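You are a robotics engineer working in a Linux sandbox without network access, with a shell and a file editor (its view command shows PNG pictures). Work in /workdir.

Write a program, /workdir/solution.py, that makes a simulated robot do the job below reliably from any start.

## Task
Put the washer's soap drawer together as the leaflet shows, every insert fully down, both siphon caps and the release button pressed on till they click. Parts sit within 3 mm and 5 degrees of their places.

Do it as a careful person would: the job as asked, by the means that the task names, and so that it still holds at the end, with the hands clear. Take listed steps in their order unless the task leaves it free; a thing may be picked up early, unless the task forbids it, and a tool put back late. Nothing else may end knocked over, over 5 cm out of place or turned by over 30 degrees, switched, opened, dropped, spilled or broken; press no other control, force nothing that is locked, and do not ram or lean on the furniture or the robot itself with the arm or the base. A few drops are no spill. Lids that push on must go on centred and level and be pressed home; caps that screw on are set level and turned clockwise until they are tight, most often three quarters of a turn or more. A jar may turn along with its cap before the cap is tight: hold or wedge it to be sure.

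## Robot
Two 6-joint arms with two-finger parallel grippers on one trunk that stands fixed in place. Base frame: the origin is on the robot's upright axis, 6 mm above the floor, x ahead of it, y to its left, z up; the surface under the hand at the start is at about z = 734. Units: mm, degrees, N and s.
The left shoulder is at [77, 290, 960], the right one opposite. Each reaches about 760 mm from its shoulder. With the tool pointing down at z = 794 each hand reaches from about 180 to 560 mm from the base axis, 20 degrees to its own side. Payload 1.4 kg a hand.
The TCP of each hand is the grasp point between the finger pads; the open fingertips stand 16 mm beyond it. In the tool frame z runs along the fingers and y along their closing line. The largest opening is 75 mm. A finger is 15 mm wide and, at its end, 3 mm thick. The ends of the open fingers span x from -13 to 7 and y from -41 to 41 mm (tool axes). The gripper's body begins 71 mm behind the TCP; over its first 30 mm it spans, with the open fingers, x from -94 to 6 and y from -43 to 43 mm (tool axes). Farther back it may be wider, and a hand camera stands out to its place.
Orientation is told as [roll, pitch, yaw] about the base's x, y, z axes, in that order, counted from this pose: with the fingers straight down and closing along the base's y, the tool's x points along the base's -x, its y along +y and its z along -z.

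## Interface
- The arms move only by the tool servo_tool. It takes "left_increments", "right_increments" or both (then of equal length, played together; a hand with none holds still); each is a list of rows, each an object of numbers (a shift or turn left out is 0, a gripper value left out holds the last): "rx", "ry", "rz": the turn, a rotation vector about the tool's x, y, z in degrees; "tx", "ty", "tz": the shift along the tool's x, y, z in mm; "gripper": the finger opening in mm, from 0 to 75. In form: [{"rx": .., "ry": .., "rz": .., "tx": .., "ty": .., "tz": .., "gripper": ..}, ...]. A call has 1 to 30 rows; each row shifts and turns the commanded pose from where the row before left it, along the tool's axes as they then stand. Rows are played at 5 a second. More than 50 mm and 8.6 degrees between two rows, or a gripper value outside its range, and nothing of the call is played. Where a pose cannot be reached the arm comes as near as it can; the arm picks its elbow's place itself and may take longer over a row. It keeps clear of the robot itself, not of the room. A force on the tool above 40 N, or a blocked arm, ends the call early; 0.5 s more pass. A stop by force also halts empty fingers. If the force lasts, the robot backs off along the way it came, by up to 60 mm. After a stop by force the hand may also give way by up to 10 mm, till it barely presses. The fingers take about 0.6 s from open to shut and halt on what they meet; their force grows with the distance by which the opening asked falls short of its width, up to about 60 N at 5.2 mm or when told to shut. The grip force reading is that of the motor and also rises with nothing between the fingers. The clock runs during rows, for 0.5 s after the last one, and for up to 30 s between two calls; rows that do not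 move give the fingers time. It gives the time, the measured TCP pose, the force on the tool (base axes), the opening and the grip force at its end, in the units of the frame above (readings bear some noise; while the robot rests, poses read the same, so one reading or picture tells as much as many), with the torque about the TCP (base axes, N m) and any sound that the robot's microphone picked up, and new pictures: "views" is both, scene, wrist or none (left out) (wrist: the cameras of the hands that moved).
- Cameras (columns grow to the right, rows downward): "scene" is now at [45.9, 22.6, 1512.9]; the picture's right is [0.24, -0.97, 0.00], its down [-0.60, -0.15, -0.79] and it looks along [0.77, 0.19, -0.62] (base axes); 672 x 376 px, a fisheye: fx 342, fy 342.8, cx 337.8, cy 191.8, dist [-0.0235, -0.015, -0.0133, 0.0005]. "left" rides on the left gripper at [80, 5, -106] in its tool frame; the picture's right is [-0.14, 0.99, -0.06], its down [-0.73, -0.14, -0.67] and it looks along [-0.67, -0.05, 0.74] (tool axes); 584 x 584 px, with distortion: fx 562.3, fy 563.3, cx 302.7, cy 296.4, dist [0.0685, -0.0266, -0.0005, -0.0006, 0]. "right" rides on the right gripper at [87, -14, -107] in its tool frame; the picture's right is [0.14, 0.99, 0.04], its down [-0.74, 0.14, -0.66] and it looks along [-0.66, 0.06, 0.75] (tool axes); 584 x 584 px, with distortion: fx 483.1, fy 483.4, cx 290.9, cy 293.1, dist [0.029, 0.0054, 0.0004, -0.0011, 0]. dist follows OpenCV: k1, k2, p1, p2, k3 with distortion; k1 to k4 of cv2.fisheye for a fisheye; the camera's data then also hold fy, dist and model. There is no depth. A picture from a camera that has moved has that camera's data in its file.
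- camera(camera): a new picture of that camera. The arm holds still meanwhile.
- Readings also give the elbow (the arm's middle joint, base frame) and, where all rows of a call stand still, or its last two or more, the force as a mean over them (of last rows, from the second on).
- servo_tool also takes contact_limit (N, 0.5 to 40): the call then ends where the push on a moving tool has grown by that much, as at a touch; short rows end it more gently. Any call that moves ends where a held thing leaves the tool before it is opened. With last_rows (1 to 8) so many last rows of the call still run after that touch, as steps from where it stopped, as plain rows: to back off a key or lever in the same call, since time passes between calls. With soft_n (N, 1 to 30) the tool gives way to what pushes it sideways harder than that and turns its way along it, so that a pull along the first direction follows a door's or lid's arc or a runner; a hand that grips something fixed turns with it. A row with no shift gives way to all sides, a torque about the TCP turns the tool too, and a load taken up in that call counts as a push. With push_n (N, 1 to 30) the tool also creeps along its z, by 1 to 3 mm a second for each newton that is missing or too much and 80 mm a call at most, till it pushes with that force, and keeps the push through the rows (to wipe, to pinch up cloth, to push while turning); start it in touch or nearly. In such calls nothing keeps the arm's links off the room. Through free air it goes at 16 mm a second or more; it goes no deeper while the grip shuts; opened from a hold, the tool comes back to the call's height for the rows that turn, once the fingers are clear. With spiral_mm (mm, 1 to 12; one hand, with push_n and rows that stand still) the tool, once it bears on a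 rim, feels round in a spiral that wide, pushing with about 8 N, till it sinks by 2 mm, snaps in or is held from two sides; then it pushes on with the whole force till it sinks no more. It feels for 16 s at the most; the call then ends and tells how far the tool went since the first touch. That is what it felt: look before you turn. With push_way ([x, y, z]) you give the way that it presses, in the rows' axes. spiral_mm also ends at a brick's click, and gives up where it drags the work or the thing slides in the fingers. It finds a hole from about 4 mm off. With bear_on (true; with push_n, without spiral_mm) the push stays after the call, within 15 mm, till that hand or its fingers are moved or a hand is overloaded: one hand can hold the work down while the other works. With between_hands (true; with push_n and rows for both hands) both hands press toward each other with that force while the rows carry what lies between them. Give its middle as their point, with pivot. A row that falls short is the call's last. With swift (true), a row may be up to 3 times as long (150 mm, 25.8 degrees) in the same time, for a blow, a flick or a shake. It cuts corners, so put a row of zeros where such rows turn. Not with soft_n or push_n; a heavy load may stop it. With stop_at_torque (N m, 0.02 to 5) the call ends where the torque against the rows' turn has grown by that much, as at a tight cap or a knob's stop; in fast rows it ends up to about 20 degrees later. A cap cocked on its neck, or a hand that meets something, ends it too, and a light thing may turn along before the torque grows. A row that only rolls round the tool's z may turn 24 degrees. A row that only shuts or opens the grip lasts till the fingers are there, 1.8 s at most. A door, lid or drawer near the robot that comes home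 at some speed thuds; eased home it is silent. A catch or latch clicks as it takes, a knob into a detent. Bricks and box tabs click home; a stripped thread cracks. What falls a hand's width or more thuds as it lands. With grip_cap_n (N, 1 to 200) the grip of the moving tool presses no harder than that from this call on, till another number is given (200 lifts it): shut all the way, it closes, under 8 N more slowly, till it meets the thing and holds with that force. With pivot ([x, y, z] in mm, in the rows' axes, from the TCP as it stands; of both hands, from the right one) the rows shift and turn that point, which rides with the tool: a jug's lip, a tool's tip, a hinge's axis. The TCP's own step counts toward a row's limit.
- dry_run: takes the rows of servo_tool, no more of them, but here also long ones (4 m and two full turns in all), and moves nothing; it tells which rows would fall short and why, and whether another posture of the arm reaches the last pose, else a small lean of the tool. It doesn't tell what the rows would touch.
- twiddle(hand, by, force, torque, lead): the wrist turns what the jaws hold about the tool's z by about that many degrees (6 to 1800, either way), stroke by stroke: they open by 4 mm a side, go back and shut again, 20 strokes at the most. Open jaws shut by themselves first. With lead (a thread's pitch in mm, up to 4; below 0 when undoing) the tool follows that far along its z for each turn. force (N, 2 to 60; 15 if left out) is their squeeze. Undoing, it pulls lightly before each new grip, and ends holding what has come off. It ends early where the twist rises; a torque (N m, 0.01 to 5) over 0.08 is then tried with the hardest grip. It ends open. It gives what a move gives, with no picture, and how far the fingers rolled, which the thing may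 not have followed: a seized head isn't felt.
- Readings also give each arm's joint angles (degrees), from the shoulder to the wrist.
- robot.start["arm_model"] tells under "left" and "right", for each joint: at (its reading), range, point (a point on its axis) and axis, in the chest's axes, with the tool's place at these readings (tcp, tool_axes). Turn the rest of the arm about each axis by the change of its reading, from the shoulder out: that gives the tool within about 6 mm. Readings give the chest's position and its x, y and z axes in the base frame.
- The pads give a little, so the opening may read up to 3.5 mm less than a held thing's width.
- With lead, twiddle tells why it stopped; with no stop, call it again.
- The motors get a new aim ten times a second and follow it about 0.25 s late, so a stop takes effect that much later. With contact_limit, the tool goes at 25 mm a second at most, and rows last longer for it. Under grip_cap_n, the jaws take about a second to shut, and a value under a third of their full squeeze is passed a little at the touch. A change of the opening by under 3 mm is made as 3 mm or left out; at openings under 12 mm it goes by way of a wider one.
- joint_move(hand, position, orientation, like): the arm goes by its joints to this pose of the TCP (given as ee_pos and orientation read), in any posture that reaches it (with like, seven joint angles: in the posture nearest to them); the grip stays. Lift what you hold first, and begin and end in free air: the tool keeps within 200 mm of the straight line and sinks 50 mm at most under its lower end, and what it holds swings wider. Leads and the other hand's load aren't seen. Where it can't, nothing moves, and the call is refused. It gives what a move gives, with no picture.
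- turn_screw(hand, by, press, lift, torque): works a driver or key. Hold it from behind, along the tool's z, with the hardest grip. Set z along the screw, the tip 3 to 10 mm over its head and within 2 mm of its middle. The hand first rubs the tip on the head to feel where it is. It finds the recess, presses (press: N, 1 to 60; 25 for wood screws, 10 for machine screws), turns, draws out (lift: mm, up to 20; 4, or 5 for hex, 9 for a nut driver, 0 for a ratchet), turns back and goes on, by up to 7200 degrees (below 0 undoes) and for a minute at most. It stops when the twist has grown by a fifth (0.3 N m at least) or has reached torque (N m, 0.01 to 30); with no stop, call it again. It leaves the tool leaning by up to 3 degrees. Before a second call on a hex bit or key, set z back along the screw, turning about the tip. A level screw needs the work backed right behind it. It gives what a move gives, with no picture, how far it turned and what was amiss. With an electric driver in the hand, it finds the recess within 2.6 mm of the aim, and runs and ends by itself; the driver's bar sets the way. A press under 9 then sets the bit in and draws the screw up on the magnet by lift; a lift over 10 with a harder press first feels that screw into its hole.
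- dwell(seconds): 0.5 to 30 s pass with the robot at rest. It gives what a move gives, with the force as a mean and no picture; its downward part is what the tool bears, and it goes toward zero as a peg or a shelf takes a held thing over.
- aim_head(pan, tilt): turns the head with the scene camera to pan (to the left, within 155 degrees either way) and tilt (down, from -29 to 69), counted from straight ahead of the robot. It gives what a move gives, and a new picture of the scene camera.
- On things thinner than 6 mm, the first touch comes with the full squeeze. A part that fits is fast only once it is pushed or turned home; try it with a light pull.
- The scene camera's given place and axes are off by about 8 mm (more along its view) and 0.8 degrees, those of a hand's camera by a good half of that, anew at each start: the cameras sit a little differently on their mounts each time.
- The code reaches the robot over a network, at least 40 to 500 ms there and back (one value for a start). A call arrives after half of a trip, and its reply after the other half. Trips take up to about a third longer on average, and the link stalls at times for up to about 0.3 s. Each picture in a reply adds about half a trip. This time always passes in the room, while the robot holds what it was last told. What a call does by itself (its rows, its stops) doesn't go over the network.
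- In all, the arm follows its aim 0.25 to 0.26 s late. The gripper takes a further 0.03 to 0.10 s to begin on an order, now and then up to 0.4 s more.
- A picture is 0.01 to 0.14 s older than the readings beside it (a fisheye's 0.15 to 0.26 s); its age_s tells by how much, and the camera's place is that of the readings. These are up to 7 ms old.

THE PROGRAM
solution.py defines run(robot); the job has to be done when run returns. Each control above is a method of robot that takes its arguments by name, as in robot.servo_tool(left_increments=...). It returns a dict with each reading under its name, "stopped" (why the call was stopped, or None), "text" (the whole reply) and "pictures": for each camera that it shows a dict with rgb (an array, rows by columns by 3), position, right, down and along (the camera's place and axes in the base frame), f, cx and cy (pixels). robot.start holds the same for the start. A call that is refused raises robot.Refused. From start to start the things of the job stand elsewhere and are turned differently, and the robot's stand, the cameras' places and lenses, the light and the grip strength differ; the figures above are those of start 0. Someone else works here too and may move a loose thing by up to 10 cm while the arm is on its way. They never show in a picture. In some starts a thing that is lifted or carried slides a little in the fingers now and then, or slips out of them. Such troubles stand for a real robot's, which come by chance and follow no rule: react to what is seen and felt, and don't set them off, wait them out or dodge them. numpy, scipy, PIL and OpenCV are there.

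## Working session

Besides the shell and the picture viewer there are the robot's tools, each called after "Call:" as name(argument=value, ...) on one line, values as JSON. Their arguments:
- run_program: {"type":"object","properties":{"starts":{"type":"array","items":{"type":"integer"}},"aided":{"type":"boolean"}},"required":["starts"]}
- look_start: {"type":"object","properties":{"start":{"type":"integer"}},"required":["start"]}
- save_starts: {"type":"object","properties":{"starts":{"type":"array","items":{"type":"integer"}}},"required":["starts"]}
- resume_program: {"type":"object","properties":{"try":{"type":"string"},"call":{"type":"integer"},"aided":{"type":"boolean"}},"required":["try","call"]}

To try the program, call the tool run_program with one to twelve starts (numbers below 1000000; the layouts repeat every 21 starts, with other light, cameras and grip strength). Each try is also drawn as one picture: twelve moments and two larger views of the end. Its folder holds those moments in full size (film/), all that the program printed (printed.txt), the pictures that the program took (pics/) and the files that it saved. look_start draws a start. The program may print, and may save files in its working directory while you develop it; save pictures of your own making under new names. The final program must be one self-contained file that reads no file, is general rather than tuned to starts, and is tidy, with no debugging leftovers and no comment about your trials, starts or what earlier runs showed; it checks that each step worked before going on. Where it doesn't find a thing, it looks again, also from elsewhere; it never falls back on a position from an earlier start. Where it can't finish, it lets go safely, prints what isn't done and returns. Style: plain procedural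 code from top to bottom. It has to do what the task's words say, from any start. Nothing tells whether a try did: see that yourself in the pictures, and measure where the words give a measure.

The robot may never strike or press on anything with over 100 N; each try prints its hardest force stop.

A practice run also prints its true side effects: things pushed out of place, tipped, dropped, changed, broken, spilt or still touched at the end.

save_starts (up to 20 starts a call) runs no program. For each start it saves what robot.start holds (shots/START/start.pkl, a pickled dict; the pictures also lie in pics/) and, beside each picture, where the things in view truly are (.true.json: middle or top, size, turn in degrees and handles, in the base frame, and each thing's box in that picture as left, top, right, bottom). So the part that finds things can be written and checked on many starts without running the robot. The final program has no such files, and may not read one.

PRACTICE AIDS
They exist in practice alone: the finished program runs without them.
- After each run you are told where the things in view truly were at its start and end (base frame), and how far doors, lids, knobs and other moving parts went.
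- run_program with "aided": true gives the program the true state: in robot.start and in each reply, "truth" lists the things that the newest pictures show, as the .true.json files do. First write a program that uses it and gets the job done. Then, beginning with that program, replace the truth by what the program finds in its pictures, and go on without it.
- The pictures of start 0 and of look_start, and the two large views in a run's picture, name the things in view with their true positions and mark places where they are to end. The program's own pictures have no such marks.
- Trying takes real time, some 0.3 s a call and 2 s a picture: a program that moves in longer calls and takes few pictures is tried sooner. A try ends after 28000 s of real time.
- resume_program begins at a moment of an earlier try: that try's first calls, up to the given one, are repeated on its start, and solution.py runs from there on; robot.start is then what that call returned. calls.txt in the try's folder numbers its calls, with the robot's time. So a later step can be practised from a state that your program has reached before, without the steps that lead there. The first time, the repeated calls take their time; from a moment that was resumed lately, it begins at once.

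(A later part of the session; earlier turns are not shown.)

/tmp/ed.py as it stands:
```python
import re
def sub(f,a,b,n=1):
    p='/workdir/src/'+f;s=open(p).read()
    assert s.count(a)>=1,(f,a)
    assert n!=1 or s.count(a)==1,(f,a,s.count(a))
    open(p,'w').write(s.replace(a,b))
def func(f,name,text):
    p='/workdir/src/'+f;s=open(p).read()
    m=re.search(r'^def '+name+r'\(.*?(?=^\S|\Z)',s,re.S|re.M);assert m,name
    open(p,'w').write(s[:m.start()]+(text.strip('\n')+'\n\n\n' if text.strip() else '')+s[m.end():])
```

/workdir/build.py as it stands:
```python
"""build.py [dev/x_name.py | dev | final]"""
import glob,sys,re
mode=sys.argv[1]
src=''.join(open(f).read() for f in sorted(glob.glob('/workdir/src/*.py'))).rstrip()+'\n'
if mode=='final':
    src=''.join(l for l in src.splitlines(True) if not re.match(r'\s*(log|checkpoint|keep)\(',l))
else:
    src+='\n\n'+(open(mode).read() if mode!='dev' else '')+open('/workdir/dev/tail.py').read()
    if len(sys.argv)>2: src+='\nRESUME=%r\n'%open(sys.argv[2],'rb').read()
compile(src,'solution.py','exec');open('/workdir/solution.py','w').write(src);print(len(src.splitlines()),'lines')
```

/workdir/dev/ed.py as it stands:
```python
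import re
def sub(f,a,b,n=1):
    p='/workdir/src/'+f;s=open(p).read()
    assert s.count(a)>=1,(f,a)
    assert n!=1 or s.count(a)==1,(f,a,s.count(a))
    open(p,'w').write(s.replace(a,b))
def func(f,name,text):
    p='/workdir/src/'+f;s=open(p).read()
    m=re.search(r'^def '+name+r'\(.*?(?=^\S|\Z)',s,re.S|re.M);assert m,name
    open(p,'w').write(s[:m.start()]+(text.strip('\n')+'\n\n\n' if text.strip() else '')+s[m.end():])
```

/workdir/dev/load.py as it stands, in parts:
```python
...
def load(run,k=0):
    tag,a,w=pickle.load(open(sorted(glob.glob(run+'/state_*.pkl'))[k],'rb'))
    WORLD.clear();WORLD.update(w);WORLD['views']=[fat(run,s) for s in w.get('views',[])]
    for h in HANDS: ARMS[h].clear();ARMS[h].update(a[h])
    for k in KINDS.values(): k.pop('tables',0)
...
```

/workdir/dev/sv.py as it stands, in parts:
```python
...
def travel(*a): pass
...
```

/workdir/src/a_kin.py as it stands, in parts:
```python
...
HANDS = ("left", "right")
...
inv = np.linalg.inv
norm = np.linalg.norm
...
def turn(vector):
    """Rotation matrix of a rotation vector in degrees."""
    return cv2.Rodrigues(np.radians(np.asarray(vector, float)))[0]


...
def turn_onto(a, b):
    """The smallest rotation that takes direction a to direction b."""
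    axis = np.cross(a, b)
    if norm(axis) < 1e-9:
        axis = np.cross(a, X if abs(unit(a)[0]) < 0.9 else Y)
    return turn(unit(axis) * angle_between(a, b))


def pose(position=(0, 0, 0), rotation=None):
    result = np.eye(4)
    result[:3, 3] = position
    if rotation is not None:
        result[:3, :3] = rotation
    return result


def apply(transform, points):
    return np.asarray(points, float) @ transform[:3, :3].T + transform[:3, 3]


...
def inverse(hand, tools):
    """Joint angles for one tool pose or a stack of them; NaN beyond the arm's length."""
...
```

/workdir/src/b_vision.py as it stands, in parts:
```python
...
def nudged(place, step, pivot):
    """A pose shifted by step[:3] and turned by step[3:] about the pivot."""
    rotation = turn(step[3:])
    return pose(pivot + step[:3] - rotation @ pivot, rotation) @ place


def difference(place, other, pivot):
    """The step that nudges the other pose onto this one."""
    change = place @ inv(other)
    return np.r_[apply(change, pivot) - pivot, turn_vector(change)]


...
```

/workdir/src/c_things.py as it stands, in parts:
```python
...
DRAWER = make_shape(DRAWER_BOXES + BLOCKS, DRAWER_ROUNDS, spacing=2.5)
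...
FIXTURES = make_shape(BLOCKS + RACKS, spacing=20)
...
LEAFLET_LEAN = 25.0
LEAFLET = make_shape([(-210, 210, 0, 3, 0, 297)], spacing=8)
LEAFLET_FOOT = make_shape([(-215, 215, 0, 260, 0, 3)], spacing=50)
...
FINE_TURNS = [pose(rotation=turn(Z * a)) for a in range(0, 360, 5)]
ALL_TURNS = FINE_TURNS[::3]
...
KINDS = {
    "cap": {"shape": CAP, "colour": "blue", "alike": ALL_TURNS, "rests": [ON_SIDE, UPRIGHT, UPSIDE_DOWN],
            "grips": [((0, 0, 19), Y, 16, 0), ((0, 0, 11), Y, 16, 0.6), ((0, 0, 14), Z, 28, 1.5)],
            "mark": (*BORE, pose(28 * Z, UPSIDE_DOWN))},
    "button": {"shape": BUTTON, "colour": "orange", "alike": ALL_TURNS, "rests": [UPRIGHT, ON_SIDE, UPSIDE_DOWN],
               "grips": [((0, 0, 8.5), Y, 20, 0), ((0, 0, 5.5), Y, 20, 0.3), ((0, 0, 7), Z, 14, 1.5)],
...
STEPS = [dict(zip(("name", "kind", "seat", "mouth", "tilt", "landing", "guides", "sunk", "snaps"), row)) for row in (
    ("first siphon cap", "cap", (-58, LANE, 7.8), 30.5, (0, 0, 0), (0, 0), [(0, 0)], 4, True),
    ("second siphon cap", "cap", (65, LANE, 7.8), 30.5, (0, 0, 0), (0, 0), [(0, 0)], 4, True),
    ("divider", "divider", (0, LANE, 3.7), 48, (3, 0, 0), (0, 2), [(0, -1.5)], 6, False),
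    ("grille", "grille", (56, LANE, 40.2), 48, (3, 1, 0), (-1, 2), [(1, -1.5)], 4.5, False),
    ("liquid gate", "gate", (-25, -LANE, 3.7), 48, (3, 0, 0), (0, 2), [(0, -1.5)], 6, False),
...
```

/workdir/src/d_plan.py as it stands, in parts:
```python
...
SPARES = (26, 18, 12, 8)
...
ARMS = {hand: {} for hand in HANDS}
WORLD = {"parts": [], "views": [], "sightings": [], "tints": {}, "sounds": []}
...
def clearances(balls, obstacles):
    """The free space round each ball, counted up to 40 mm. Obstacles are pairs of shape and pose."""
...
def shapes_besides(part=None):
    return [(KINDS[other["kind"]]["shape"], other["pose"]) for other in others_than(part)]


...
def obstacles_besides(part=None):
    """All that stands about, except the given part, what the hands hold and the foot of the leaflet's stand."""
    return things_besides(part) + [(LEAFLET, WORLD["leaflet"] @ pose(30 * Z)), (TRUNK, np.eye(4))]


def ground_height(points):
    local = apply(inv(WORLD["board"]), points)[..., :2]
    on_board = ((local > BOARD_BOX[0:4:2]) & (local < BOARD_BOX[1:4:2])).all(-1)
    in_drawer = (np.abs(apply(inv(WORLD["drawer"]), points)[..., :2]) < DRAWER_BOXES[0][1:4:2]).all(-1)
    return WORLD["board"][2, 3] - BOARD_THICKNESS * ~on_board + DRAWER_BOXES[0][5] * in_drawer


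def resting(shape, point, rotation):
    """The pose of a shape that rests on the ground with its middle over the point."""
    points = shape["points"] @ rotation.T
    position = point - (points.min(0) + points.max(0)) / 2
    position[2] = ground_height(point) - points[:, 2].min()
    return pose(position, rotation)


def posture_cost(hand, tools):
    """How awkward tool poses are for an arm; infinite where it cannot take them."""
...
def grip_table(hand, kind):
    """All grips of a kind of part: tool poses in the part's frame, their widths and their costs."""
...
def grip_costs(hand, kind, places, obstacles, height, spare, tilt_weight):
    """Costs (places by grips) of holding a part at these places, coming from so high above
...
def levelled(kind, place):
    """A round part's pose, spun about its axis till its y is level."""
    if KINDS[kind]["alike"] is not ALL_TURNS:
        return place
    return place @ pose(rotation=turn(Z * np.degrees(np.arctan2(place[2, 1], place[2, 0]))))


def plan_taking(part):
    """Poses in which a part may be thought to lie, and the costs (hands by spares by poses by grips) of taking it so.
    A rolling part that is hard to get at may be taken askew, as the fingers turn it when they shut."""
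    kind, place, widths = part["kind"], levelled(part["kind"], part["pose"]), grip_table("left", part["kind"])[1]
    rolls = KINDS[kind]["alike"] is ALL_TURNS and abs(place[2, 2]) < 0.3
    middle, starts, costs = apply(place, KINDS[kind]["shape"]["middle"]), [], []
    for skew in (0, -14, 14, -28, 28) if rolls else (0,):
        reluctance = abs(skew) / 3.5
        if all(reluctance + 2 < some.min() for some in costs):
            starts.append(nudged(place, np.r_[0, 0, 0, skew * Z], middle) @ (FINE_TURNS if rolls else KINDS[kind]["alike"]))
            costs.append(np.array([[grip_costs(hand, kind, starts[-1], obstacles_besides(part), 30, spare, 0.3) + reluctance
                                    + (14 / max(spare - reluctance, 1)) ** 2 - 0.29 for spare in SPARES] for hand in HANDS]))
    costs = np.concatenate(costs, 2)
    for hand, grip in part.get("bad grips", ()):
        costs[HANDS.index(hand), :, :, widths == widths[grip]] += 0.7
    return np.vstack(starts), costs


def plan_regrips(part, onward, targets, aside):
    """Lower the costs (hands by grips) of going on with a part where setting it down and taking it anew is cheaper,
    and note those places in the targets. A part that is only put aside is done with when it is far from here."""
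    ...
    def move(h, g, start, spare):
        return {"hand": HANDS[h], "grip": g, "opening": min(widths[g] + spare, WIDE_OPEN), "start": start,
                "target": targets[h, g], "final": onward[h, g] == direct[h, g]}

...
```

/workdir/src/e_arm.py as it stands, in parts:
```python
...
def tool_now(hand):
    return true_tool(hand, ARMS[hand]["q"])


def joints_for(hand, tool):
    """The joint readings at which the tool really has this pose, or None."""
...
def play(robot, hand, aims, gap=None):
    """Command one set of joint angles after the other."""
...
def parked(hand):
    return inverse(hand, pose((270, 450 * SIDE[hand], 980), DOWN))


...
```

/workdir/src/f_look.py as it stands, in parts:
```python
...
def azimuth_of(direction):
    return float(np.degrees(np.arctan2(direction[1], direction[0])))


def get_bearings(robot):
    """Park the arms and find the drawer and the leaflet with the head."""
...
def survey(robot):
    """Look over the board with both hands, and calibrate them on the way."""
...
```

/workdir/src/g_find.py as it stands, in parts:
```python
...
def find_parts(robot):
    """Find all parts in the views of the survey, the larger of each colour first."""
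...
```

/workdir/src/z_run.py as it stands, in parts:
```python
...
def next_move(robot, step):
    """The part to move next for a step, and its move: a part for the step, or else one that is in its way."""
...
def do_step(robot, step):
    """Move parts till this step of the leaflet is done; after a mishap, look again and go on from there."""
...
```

View /tmp/m.png

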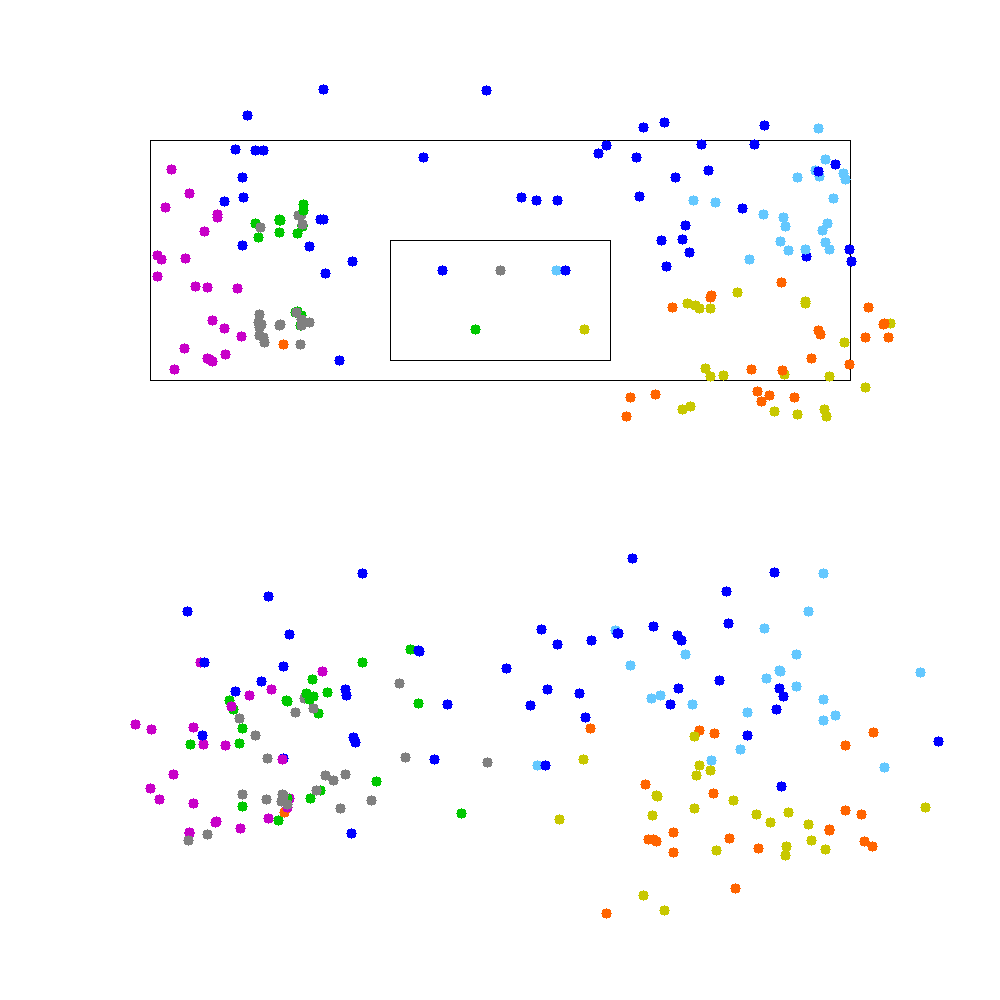

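```bash
cd /workdir && python - <<'E'
import pickle,numpy as np
np.set_printoptions(precision=0,suppress=True)
D,O=pickle.load(open('/tmp/lay.pkl','rb'))
for l,v in D.items():
    S=np.array([x[1] for x in v])
    if np.ptp(S[:,:2],axis=0).max()>15: print(l,[(x[0][5:],x[1]) for x in v])
E
cat > dev/stress.py <<'E'
"""random layouts through an ideal execution of the planner"""
exec(open('/workdir/dev/load.py').read())
import copy
D,O=pickle.load(open('/tmp/lay.pkl','rb'));ST=[]
for l,v in sorted(D.items()):
    for run,_ in v:
        f=sorted(glob.glob(run+'/state_*.pkl'))[0]
        if '0029' in f or '0031' in f:
            tag,a,w=pickle.load(open(f,'rb'));w['views']=[];w['sightings']=[];ST.append((a,w));break
COST=[]
def log(*a):
    if 'cost' in a[0]: COST.append(a[1])
def inspect(robot,part): return True
def make(seed):
    g=np.random.default_rng(seed);a,w=copy.deepcopy(ST[g.integers(len(ST))]);WORLD.clear();WORLD.update(w)
    a=copy.deepcopy(ST[g.integers(len(ST))][0])
    for h in HANDS: ARMS[h].clear();ARMS[h].update(a[h])
    WORLD['parts']=[]
    for i in range(8):
        for t in range(300):
            o=ST[g.integers(len(ST))][1];p=o['parts'][i];S=KINDS[p['kind']]['shape'];P=WORLD['board']@inv(o['board'])@p['pose']
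            plate=p['kind'] in('gate','divider')
            if not plate: P=resting(S,apply(P,S['middle'])+g.normal(size=3)*15,turn(Z*g.uniform(0,360))@P[:3,:3])
            pts=apply(P,S['points']);m=apply(P,S['middle'])
            obs=shapes_besides()+[(DRAWER,WORLD['drawer']),(LEAFLET,WORLD['leaflet']),(LEAFLET_FOOT,WORLD["leaflet"] @ pose(rotation=turn(X * LEAFLET_LEAN)))]+([] if plate else [(FIXTURES,WORLD['board'])])
            if clearances(np.c_[pts,np.zeros(len(pts))],obs).min()>7 and (pts[:,2]-ground_height(pts)).min()>-1.5 and min(norm(m[:2]-(77,s*290)) for s in(1,-1))<655: break
        WORLD['parts'].append({'kind':p['kind'],'pose':P})
def simulate():
    out=[]
    for step in STEPS:
        for n in range(10):
            try: part,move=next_move(None,step)
            except Trouble as e: return out,'FAIL '+step['name']
            out.append('%s%s%.0f'%(part['kind'][:3],'*'*bool(move['passed_on'])+'!'*(part['kind']!=step['kind']),COST[-1]));move=move['passed_on'] or move
            part['pose']=move['target']
            if move['final']: part['done']=True;break
            R=levelled(part['kind'],part['pose'])[:3,:3];up=R[:,np.abs(R[2]).argmax()];S=KINDS[part['kind']]['shape']
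            part['pose']=resting(S,apply(part['pose'],S['middle']),turn_onto(up*np.sign(up[2]),Z)@R)
        else: return out,'LOOP '+step['name']
    return out,'ok'
if __name__=='__main__':
    for seed in range(*map(int,sys.argv[1:])):
        make(seed);t=time.time();o,r=simulate();print(seed,r,' '.join(o),'%.0fs'%(time.time()-t),flush=True)
E
export OMP_NUM_THREADS=1 OPENBLAS_NUM_THREADS=1; (timeout 560 python dev/stress.py 0 100 2 > /tmp/s0.txt 2>&1 & timeout 560 python dev/stress.py 1 100 2 > /tmp/s1.txt 2>&1; wait); cat /tmp/s0.txt /tmp/s1.txt | wc -l; cat /tmp/s0.txt /tmp/s1.txt | grep -E "FAIL|LOOP|Error|\*|!" | cut -c1-150
```

```text
15 [('031_start2031', array([ 515., -102.,  751.,  -88.])), ('028_start267', array([511.,  -4., 746., -89.])), ('024_start225', array([511.,  -2., 740., -88.])), ('023_start15', array([461., -55., 760., -89.]))]
58
40 FAIL front panel cap12 cap7 cap1 cap12 cap8 cap2 div2 gri2 gat0 str0 but1 21s
50 FAIL front panel cap12 cap7 cap1 cap12 cap7 cap1 div2 gri1 gat1 str0 but1 23s
```

```bash
cd /workdir && cat > /tmp/t.py <<'E'
__name__='x'
exec(open('/workdir/dev/stress.py').read())
for seed in map(int,sys.argv[1:]):
    make(seed);print(WORLD['station'],[ARMS[h]['offsets'] for h in HANDS])
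    used=set()
    for s in STEPS[:-1]:
        p=[p for p in WORLD['parts'] if p['kind']==s['kind'] and not p.get('done')][0];p.update(pose=WORLD['drawer']@pose(s['seat']),done=True)
    p=WORLD['parts'][3];print(p['pose'][:3,3],azimuth_of(p['pose'][:3,0]));s,c=plan_taking(p);print('taking',c.min((1,2,3)))
    seats=WORLD['drawer']@pose(STEPS[-1]['seat'])@np.array(KINDS['panel']['alike']);print('seat',seats[0,:3,3],[grip_costs(h,'panel',pose(4*Z)@seats,obstacles_besides(p),63,7,1.5).min() for h in HANDS])
    G=grip_table('left','panel');T=p['pose']@G[0]
    for g in np.flatnonzero(np.isfinite(G[2])&(T[:,2,2]<-.97))[::6]: print(g,T[g,:3,3],inverse('left',T[g]),posture_cost('left',T[g]))
E
python /tmp/t.py 40 50 | head -60
```

```text
[481.   15.1 740.2 -85.9] [array([ 1.6,  0.7,  0.4,  2.4,  0.9, -0.4]), array([ 1.1,  0.2,  0.1, -2.1,  1.1, -0.5])]
[583.7 372.5 740.6] 179.72463674356138
taking [inf inf]
seat [472.5 132.3 741. ] [np.float64(0.27943451850818735), np.float64(4.603148296317842)]
0 [592.2 373.1 813.1] [12.4  nan  nan  nan  0.2 77.4] inf
73 [592.2 371.3 813.1] [  1.4   nan   nan   nan   4.9 -91.7] inf
146 [592.  349.7 812.9] [12.9  nan  nan  nan -9.6 76.7] inf
286 [592.  348.7 813.1] [  3.7   nan   nan   nan -10.  -94. ] inf
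359 [592.3 397.3 813.1] [13.3  nan  nan  nan  5.  76.4] inf
432 [591.9 323.1 813.2] [ 7.2  nan  nan  nan  0.1 82.6] inf
505 [591.9 321.3 813.1] [ -3.9   nan   nan   nan   4.8 -86.3] inf
578 [592.4 424.7 812.8] [20.2  nan  nan  nan -9.1 69.3] inf
718 [592.4 423.7 813. ] [  11.6    nan    nan    nan   -9.6 -102. ] inf
791 [592.2 372.3 814.7] [10.8  nan  nan  nan  5.  78.9] inf
864 [592.1 348.1 814.8] [ 9.8  nan  nan  nan  0.1 79.9] inf
937 [592.1 346.3 814.7] [ -1.3   nan   nan   nan   4.9 -89. ] inf
1010 [592.3 399.7 814.5] [17.8  nan  nan  nan -9.2 71.7] inf
1150 [592.3 398.7 814.6] [  9.    nan   nan   nan  -9.8 -99.4] inf
[464.4 -33.7 741.9 -92.9] [array([ 1.4,  0.4,  0.2,  1.2, -2.5,  2.7]), array([ 0.2,  0.3,  0.8, -0.6,  1.5,  1. ])]
[599.3 289.4 742.3] -166.6694551633526
taking [inf inf]
seat [470.3  83.7 742.7] [np.float64(0.4135495256536672), np.float64(3.460199503799285)]
0 [607.4 291.9 814.8] [ 3.8  nan  nan  nan -0.3 99.5] inf
73 [607.8 290.1 814.7] [ -6.6   nan   nan   nan   4.2 -70. ] inf
146 [612.7 269.2 814.6] [  4.3   nan   nan   nan -10.1  99.2] inf
286 [613.  268.2 814.8] [ -4.6   nan   nan   nan  -9.9 -71.8] inf
359 [601.8 315.4 814.8] [ 4.8  nan  nan  nan  4.7 98.6] inf
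432 [618.9 243.2 814.9] [ -1.3   nan   nan   nan  -0.4 104.7] inf
505 [619.3 241.5 814.8] [-11.2   nan   nan   nan   4.  -65.4] inf
578 [595.4 342.1 814.5] [ 12.3   nan   nan   nan -10.1  91.1] inf
718 [595.7 341.2 814.7] [  3.    nan   nan   nan -10.1 -79.5] inf
791 [607.6 291.1 816.4] [  2.2   nan   nan   nan   4.6 101.2] inf
864 [613.2 267.6 816.4] [  1.2   nan   nan   nan  -0.3 102.1] inf
937 [613.6 265.8 816.4] [ -9.    nan   nan   nan   4.1 -67.6] inf
1010 [601.2 317.8 816.1] [  9.6   nan   nan   nan -10.1  93.8] inf
1150 [601.5 316.9 816.3] [  0.4   nan   nan   nan -10.1 -76.9] inf
```

```bash
cd /workdir && cat > /tmp/e.py <<'E'
exec(open('/workdir/dev/ed.py').read())
func('d_plan.py','plan_taking','''
def plan_taking(part):
    """Poses in which a part may be thought to lie, and the costs (hands by spares by poses by grips) of taking it so.
    Shutting fingers bring a part into line, so one that rolls may be taken askew and one that is far off leaning."""
    kind, place, widths = part["kind"], levelled(part["kind"], part["pose"]), grip_table("left", part["kind"])[1]
    pivot, spins, starts, costs = apply(place, KINDS[kind]["shape"]["middle"]), KINDS[kind]["alike"], [], []
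    if spins is ALL_TURNS and abs(place[2, 2]) < 0.3:
        spins, skews = FINE_TURNS, [(angle * Z, abs(angle) / 3.5) for angle in (0, -14, 14, -28, 28)]
    else:
        pivot, skews = apply(place, KINDS[kind]["grips"][0][0]), [(-angle * Y, angle) for angle in (0, 7, 14)]
    for skew, reluctance in skews:
        if all(reluctance + 2 < some.min() for some in costs):
            starts.append(nudged(place, np.r_[0, 0, 0, skew], pivot) @ spins)
            costs.append(np.array([[grip_costs(hand, kind, starts[-1], obstacles_besides(part), 30, spare, 0.3) + reluctance
                                    + (14 / max(spare - reluctance, 1)) ** 2 - 0.29 for spare in SPARES] for hand in HANDS]))
    costs = np.concatenate(costs, 2)
    for hand, grip in part.get("bad grips", ()):
        costs[HANDS.index(hand), :, :, widths == widths[grip]] += 0.7
    return np.vstack(starts), costs
''')
E
python /tmp/e.py; export OMP_NUM_THREADS=1 OPENBLAS_NUM_THREADS=1; python /tmp/t.py 40 50 | grep taking; (timeout 540 python dev/stress.py 100 200 2 > /tmp/s0.txt 2>&1 & timeout 540 python dev/stress.py 101 200 2 > /tmp/s1.txt 2>&1; wait); cat /tmp/s0.txt /tmp/s1.txt | wc -l; cat /tmp/s0.txt /tmp/s1.txt | grep -E "FAIL|LOOP|Error|\*|!" | cut -c1-150; cat dev/x_a.py; cat dev/tail.py
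```

```text
taking [8.6 inf]
taking [8.6 inf]
58
ONLY=None
def resume(robot,tag):
    for a in ARMS.values(): a.setdefault('mend',(np.zeros(3),np.zeros(6)))
    names=[s['name'] for s in STEPS]
    for n in ONLY or range(names.index(tag),8): do_step(robot,STEPS[n])

import pickle,time,faulthandler,traceback,zlib
np.set_printoptions(precision=1,suppress=True,linewidth=200)
RESUME=None;DEV={'calls':0,'pics':0,'t':0,'replies':[],'kept':[],'wait':0}
def log(*a):
    print('%d/%d'%(DEV['calls'],DEV['pics']),*[round(float(x),2) if isinstance(x,(float,np.floating)) else x for x in a],file=DEV['log'],flush=True)
def slim(x):
    if isinstance(x,dict) and 'raw' in x:
        return {k:(('z',zlib.compress(v.tobytes()),v.shape) if k=='range' else v) for k,v in x.items() if k not in('gx','gy','raw','rgb','maps','blur','colours','ballot')}
    if isinstance(x,(list,tuple)): return type(x)(slim(y) for y in x)
    return x
def keep(tag,*a):
    DEV['kept'].append(pickle.loads(pickle.dumps((tag,DEV['calls'])+tuple(slim(x) for x in a))))
def checkpoint(tag):
    log('checkpoint',tag)
    pickle.dump((tag,ARMS,{k:slim(v) for k,v in WORLD.items()}),open('state_%04d.pkl'%DEV['calls'],'wb'))
_make_view=make_view
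def make_view(picture):
    return dict(_make_view(picture),pic=picture.get('pic',0))
class Proxy:
    def __init__(s,r): s.r=r;s.start=r.start;s.Refused=r.Refused
    def __getattr__(s,name):
        def call(**kw):
            faulthandler.dump_traceback_later(400,exit=True,file=DEV['log'])
            if DEV['calls']>3500 or time.time()-DEV["t0"]>7000: raise SystemError('budget')
            t=time.time();DEV['calls']+=1;r=getattr(s.r,name)(**kw);DEV['wait']+=time.time()-t
            for p in r.get('pictures',{}).values(): DEV['pics']+=1;p['pic']=DEV['pics']
            DEV['t']=r.get('time_s',DEV['t'])
            DEV['replies'].append((name,{h:ARMS[h].get('aim') for h in HANDS},[k for k in kw],{k:v for k,v in r.items() if k not in('pictures',)}))
            snd=[l for l in r.get('text','').splitlines() if 'sound' in l.lower() or 'heard' in l.lower()]
            if r.get('stopped') or snd: log('!!',r.get('stopped'),snd)
            return r
        return call
_run=run
def run(robot):
    DEV.update(log=open('log.txt','w'),t0=time.time())
    faulthandler.dump_traceback_later(400,exit=True,file=DEV['log'])
    try:
        if RESUME:
            tag,a,w=pickle.loads(RESUME);w['views']=[];WORLD.update(w)
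            for h in HANDS: ARMS[h].update(a[h])
            resume(Proxy(robot),tag)
        else: _run(Proxy(robot))
    except Exception: print(traceback.format_exc()[-900:])
    finally:
        faulthandler.cancel_dump_traceback_later()
        pickle.dump(DEV['replies'],open('replies.pkl','wb'));pickle.dump(DEV['kept'],open('kept.pkl','wb'))
        print('calls %d pics %d sim %.0f real %.0f wait %.0f mem %d'%(DEV['calls'],DEV['pics'],DEV['t'],time.time()-DEV['t0'],DEV['wait'],__import__('resource').getrusage(0).ru_maxrss/1000))
```

```bash
cd /workdir && for f in runs/0{19,2?,3?}*/log.txt; do grep -H -A2 "!! .*left the tool" $f | grep -v "arm was stopped" | cut -c6-110 | tr '\n' ' ' | sed 's/(\(left\|right\) hand).*log.txt//' ; grep -q "left the tool" $f && echo " results $(grep -c RESULT $f)"; done; ls -d runs/0{19,2?,3?}* | wc -l; ls dev/x_*; cat src/i_insert.py
```

```text
023_start14/log.txt:580/190 !! stopped in row 7 -580/190 TROUBLE the panel is not where it should be  results 3
023_start17/log.txt:231/80 !! stopped in row 4 -552/196 TROUBLE the gate is not where it should be  results 2
026_start228/log.txt:136/31 !! stopped in row 5 -136/31 TROUBLE the cap is not where it should be  results 8
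031_start2023/log.txt:404/90 !! stopped in row 6 -404/90 TROUBLE the panel is not where it should be  results 8
77
dev/x_a.py
dev/x_b.py
dev/x_body.py
dev/x_c.py
dev/x_caps.py
dev/x_drop.py
dev/x_fric.py
dev/x_grip.py
dev/x_photo.py
dev/x_survey.py
# ---------------------------------------------------------------------------
# Putting a held part into the drawer
# ---------------------------------------------------------------------------
def shows_drawer(view, point):
    """Whether a hand's view shows the drawer about where it should be. If so the view's pose is mended by it,
    most exactly about the given point."""
    hidden = np.any([view["range"] < 0] + [covered(view, *held) for held in shapes_in_hands()], 0)
    bare, expected = dict(edged(view), range=view["range"] * ~hidden), WORLD["drawer"]
    shifts = shift_grid(9, 0.7, *view["pose"][:3, :2].T)
    scores = score_shifts(bare, STATION, expected, shifts, 4, 700)
    guess = shifted(expected, shifts[np.argmax(scores * (1 - 0.02 * norm(shifts, axis=1)))])
    fits = [fit_edges([bare], STATION, start, trust([1] * 3 + [0.2] * 3), (7, 5, 3, 2), shapes_besides(), expected, point)
            for start in (guess, expected)]
    fit = max(fits, key=lambda choice: choice["score"] - 0.01 * norm(difference(choice["pose"], expected, point)[:3]))
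    if fit["score"] < 0.48:
        fit = max(fit, search_about(bare, STATION, expected, 16, 1.5), key=lambda choice: choice["score"])
    play_in_blocks = trust([0.4, 0.2, 0.1, 0.05, 0.05, 0.1], expected[:3, :3])
    fit = fit_edges([bare], DRAWER, fit["pose"], play_in_blocks, (2, 1.5, 1.5), shapes_besides(), pivot=point)
    log("  drawer", view["camera"], fit["score"], fit["count"], difference(fit["pose"], expected, point))
    keep("drawer", view, fit)
    if fit["score"] < 0.42 or fit["count"] < 50:
        return False
    mend(view, expected, fit["pose"])
    return True


def find_drawer_again(robot, hand):
    """Find the board with the head, and with a free hand the drawer, which can slide between its blocks."""
    overview(robot)
    view = look_at(robot, hand, apply(WORLD["drawer"], 25 * Z), [-25 * SIDE[hand]], 330, 60)
    shifts = np.vstack([shift_grid(6, 2) - WORLD["board"][:3, 0] * slide for slide in range(0, 120, 8)])
    guess = shifted(WORLD["board"], shifts[score_shifts(view, DRAWER, WORLD["board"], shifts, 5, 400).argmax()])
    fit = search_about(view, DRAWER, guess, 24, 6)
    log("drawer again", fit["score"], difference(fit["pose"], WORLD["drawer"], WORLD["drawer"][:3, 3]))
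    if fit["score"] < 0.42:
        raise Trouble("the drawer is no longer between its blocks")
    step = difference(fit["pose"], WORLD["drawer"], WORLD["drawer"][:3, 3]) * (1, 1, 0, 0, 0, 1)
    move = nudged(np.eye(4), step, WORLD["drawer"][:3, 3])
    WORLD["drawer"] = move @ WORLD["drawer"]
    for part in WORLD["parts"]:
        if part.get("done"):
            part["pose"] = move @ part["pose"]


def watch(robot, holder, point):
    """Bring the free hand to where its camera sees a point of the other from the side. Tells whether it can."""
    watcher, balls = other_hand(holder), balls_at(holder, ARMS[holder]["q"])
    balls = np.vstack([balls + (0, 0, height, 0) for height in (-50, 0, 30)])
    azimuths = azimuth_of(tool_now(holder)[:3, 1]) + np.array([-15, 15, 165, 195])
    try:
        travel(robot, watcher, view_joints(watcher, point - 45 * Z, azimuths, 250, 50, 75, balls)[0], WIDE_OPEN, False)
    except Trouble:
        return False
    return True


def views_of(robot, cameras, point):
    """Those views of these hands that show the drawer."""
    return [view for view in [hand_view(robot, camera) for camera in cameras] if shows_drawer(view, point)]


def take_aim(robot, cameras, radius):
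    """See how the part in the first of these hands stands to the drawer. Tells whether the drawer is there."""
    hand = cameras[0]
    part = ARMS[hand]["held"]
    check_hold(hand)
    views = views_of(robot, cameras, apply(tool_now(hand) @ part["in_hand"], 5 * Z))
    if views and not see_in_hand(hand, views, radius):
        raise Trouble(f"the {part['kind']} is not to be seen in the hand")
    return bool(views)


def misplacement(hand, seat):
    """Shift and turn of the held part from its seat, along the drawer's axes."""
    miss = difference(tool_now(hand) @ ARMS[hand]["held"]["in_hand"], seat, seat[:3, 3])
    return (miss.reshape(2, 3) @ WORLD["drawer"][:3, :3]).ravel()


def tool_for(hand, seat, offset):
    """The tool pose at which the held part is so far shifted and turned from its seat."""
    step = (np.reshape(offset, (2, 3)) @ WORLD["drawer"][:3, :3].T).ravel()
    return nudged(seat, step, seat[:3, 3]) @ inv(ARMS[hand]["held"]["in_hand"])


def line_up(robot, hand, step, seat):
    """Bring the held part just over the mouth of its seat. Gives the hands that see it; none if the drawer is gone."""
    part = ARMS[hand]["held"]
    entry = np.r_[step["landing"], step["mouth"] - step["seat"][2], step["tilt"]]
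    come_over(robot, hand, tool_for(hand, seat, entry), OVER_DRAWER - step["mouth"])
    cameras = [hand] + [other_hand(hand)] * watch(robot, hand, apply(tool_now(hand) @ part["in_hand"], 10 * Z))
    for radius in (7, 3):
        if not take_aim(robot, cameras, radius):
            return []
        goal, miss = tool_for(hand, seat, entry), misplacement(hand, seat) - entry
        if norm(miss[:3] - 8 * Z) > 7 or norm(miss[3:5]) > 2 or radius > 3:
            arc = point_slopes(hand, PINCH)[:3, 1]
            go_straight(robot, hand, shifted(goal, 8 * arc / arc[2]), 7)
        settle(robot, hand, goal, part["in_hand"][:3, 3], radius / 4, lowered=True)
        log("lined up", wrist_change(hand, goal, part["in_hand"][:3, 3], True)[1], misplacement(hand, seat) - entry)
    return cameras


def lean_on(robot, hand, bearing, force):
    """Let the shoulder bear down by so many degrees beyond its friction, while the held part exerts a force."""
    arm = ARMS[hand]
    aim = arm["q"] + lead_for(hand, SHOULDER) + lead_for_force(hand, arm["held"]["in_hand"][:3, 3], force) + bearing * SHOULDER
    aim[1] -= lead_for_force(hand, arm["held"]["in_hand"][:3, 3], force * Z)[1]
    play(robot, hand, list(np.linspace(arm["aim"], aim, int(np.abs(aim - arm["aim"])[3:].max()) + 2)[1:]) + [aim])


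def land(robot, hand, step, seat):
    """Lower the part by the shoulder till it bears on something. Gives that bearing, or None if the part has sunk in."""
    depth, bearing, now = step["mouth"] - step["seat"][2], 1.1, misplacement(hand, seat)
    for _ in range(9):
        before = now
        lean_on(robot, hand, bearing, -2 * Z * (now[2] < depth + 2.5))
        now = misplacement(hand, seat)
        log("  land", bearing, now - (0, 0, depth, 0, 0, 0), ARMS[hand]["force"])
        if now[2] < depth - step["sunk"]:
            return None
        if before[2] - now[2] < 1:
            if ARMS[hand]["force"][2] > 2.5 or bearing > 1.7:
                break
            bearing += 0.35
    return bearing


def feel_in(robot, cameras, step, seat):
    """Land the part on the mouth of its seat. While it sits on the rim, see where it is, and push it the way
    it has to go, harder till it slides. Tells whether it has sunk into its seat."""
    hand, depth, guides = cameras[0], step["mouth"] - step["seat"][2], list(step["guides"])
    for looks_left in range(3 + len(guides), -1, -1):
        bearing = land(robot, hand, step, seat)
        if bearing is None or not looks_left or not take_aim(robot, cameras, 3):
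            break
        start = misplacement(hand, seat)
        entered = start[2] < depth and not step["snaps"]
        way = (guides[0] if entered else step["landing"]) - start[:2]
        guides = guides[1:] or guides if entered else guides
        log("  on rim", start - (0, 0, depth, 0, 0, 0))
        if norm(way) > 7 + norm(step["landing"]) * 1.3 or abs(start[5]) > 2.5 and not step["snaps"]:
            break
        for force in (2.5, 3.7, 4.9) if entered else (1.3, 1.9, 2.6, 3.4, 4.3):
            lean_on(robot, hand, bearing, WORLD["drawer"][:3, :2] @ unit(way) * force - 2 * Z)
            now = misplacement(hand, seat)
            log("  feel", force, now - (0, 0, depth, 0, 0, 0), ARMS[hand]["force"])
            if start[2] - now[2] > 2.5 or (now - start)[:2] @ unit(way) > norm(way) + 0.5 + force / 2:
                break
    return bearing is None and norm(misplacement(hand, seat)[:2]) < 4.5


def has_snapped():
    return bool(WORLD["sounds"]) and WORLD["sounds"][-1] != "pop"


def push_home(robot, hand, step, home, point):
    """Push a point of the tool down till the tool is home, harder while it does not move. Tells whether it got there.
    The push on the overhanging tab leans towards the drawer, which would tip up otherwise."""
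    arm, force, height = ARMS[hand], 0.0, apply(tool_now(hand) - home, point)[2]
    way = -Z - 0.25 * WORLD["drawer"][:3, 0] * (step["kind"] == "button")
    for _ in range(30):
        before = height
        q = joints_for(hand, shifted(home, max(height - np.clip(height, 3, 10), -4) * Z))
        if q is None:
            break
        aim = q + lead_for(hand, q - arm["q"], slow=True) + lead_for_force(hand, point, force * way)
        play(robot, hand, list(np.linspace(arm["aim"], aim, 4)[1:]) + [aim])
        height = apply(tool_now(hand) - home, point)[2]
        log("  push", force, (difference(tool_now(hand), home, apply(home, point)).reshape(2, 3) @ WORLD["drawer"][:3, :3]).ravel(), arm["force"], arm["gap"])
        if before - height < 1.5 or height < 0.5:
            force += 4
        if has_snapped() or height < -13 or force > (33 if step["snaps"] else 16 if height > 0.5 else 8):
            break
    relax(robot, hand)
    log("relaxed", apply(tool_now(hand) - home, point))
    return apply(tool_now(hand) - home, point)[2] < 4.5 or has_snapped()


def press_on(robot, hand, step, seat):
    """Press a part that was let go loose on its seat with the lowest corner of the shut fingertips."""
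    top, rotation = apply(seat, KINDS[step["kind"]]["shape"]["size"] * Z), tool_now(hand)[:3, :3]
    corner = np.array([np.clip(-60 * rotation[2, 0], -5, 5), 0, FINGERTIP])
    home = within_reach(hand, pose(top, rotation) @ pose(-corner))
    relax(robot, hand, 0)
    views_of(robot, [hand], top)
    go_straight(robot, hand, shifted(home, 8 * Z), 7)
    settle(robot, hand, home, corner)
    push_home(robot, hand, step, home, corner)
    rise(robot, hand, 50, 7)


def is_seated(robot, cameras, part, step, seat):
    """Look whether a part that was pushed home and let go sits fully down."""
    views = views_of(robot, cameras, seat[:3, 3] + 30 * Z)
    fit = track(part, views, seat, trust([0.3, 0.3, 3, 0.4, 0.4, 0.3]), np.outer(np.arange(-2, 50, 0.7), Z)) if views else None
    log("RESULT", step["name"], fit and fit["merit"], fit and difference(fit["pose"], seat, fit["pivot"]), WORLD["sounds"])
    if step["snaps"]:
        return has_snapped()
    if fit and fit["merit"] > 0.3:
        part["pose"] = fit["pose"]
    elif not inspect(robot, part):
        raise lose(part)
    miss = difference(part["pose"], seat, apply(seat, KINDS[part["kind"]]["shape"]["middle"]))
    return norm(miss[:3]) < 2.7 and angle_between(part["pose"][:3, 2], Z) < 4


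def insert(robot, hand, step, target):
    """Put the held part in its seat and let go of it."""
    part, in_drawer = ARMS[hand]["held"], inv(WORLD["drawer"]) @ target
    for _ in range(5):
        seat = WORLD["drawer"] @ in_drawer
        cameras = line_up(robot, hand, step, seat)
        WORLD["sounds"].clear()
        if not cameras:
            find_drawer_again(robot, other_hand(hand))
        elif (feel_in(robot, cameras, step, seat)
              and push_home(robot, hand, step, seat @ inv(part["in_hand"]), part["in_hand"][:3, 3])):
            let_go(robot, hand, 8)
            for _ in range(2):
                if step["snaps"] and not has_snapped():
                    press_on(robot, hand, step, seat)
            if not is_seated(robot, cameras, part, step, seat):
                raise Trouble(f"the {step['name']} is not fully down")
            part.update(pose=seat, done=True)
            return
        else:
            lift(robot, hand, OVER_DRAWER - step["seat"][2] - misplacement(hand, seat)[2])
    raise Trouble(f"the {step['name']} does not go in")
```

```bash
cd /workdir && cat dev/x_drop.py; python - <<'E'
import pickle,glob
for s in (2031,2020,2036):
    tag,a,w=pickle.load(open(sorted(glob.glob(f'/workdir/runs/031_start{s}/state_*.pkl'))[0],'rb'));print(s,w['station by head'])
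E
```

```text
DROP={'divider','gate','grille','strainer','panel'}
DROPPED=set();_take=take
def take(robot,part,move):
    _take(robot,part,move)
    if part['kind'] in DROP and part['kind'] not in DROPPED and move['final']:
        DROPPED.add(part['kind']);h=move['hand'];rng=np.random.default_rng(int(abs(move['start'][1,3]))//10+SEED)
        a=tool_now(h);b=move['target']@inv(part['in_hand']);b[2,3]=a[2,3]+35;a[2,3]+=35;f=min(rng.uniform(0,1.1),1)
        travel(robot,h,joints_for(h,nudged(a,difference(b,a,a[:3,3])*f,a[:3,3])))
        log('DROP',part['kind'],f)
        play(robot,h,[ARMS[h]['aim']]*2,part['width']+10);play(robot,h,[ARMS[h]['aim']]*2,0)
SEED=0
def run(robot):
    get_bearings(robot);survey(robot);find_parts(robot)
    for step in STEPS:
        if step['kind'] in DROP:
            try: do_step(robot,step)
            except Trouble as e:
                print('FAILED',step['name'],e);log('FAILED',e)
                for p in WORLD['parts']:
                    if p['kind']==step['kind']: p['done']=True
def resume(robot,tag):
    DROP.clear();do_step(robot,[s for s in STEPS if s['name']==tag][0])
2031 [ 506.84528767 -106.54271448  761.14403667  -89.7442851 ]
2020 [480.04584731  -8.73543724 768.65649868 -96.43485799]
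2036 [491.23491038 -91.56645722 762.80456422 -87.35273381]
```

```bash
cd /workdir && cat > dev/x_d.py <<'E'
DROP=set();DROPPED=set();_take=take;_plan_taking=plan_taking;LEAN={}
PLAIN=[(506.8,-106.5),(480,-8.7),(491.2,-91.6)]
def plan_taking(part):
    if part['kind'] not in LEAN: return _plan_taking(part)
    P=part['pose'];part['pose']=nudged(P,np.r_[0,0,0,-LEAN[part['kind']]*Y],apply(P,KINDS[part['kind']]['grips'][0][0]))
    r=_plan_taking(part);part['pose']=P;log('LEAN',part['kind'],LEAN.pop(part['kind']),P[:3,0]);return r
def take(robot,part,move):
    _take(robot,part,move)
    if part['kind'] in DROP and part['kind'] not in DROPPED:
        DROPPED.add(part['kind']);h=move['hand']
        a=tool_now(h);b=move['target']@inv(part['in_hand']);b[2,3]=a[2,3]+35;a[2,3]+=35;f=RNG.uniform(0,.8)
        q=joints_for(h,nudged(a,difference(b,a,a[:3,3])*f,a[:3,3]))
        if q is not None: travel(robot,h,q)
        log('DROP',part['kind'],f)
        play(robot,h,[ARMS[h]['aim']]*2,part['width']+10);play(robot,h,[ARMS[h]['aim']]*2,0)
def run(robot):
    global RNG
    get_bearings(robot);RNG=np.random.default_rng(int(WORLD['station by head'][0]*100))
    if norm(WORLD['station by head'][:2]-np.array(PLAIN),axis=1).min()>1.5:
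        DROP.update(RNG.choice(sorted(KINDS),3,replace=False).tolist());LEAN.update(panel=14)
    survey(robot);find_parts(robot)
    for step in STEPS:
        try: do_step(robot,step)
        except Trouble as e:
            print('FAILED',step['name'],e);log('FAILED',e)
            for p in WORLD['parts']:
                if p['kind']==step['kind']: p['done']=True
            if step['kind']=='cap': break
    for h in HANDS: travel(robot,h,parked(h))
def resume(robot,tag):
    do_step(robot,[s for s in STEPS if s['name']==tag][0])
E
python build.py dev/x_d.py
```

```text
2278 lines
```

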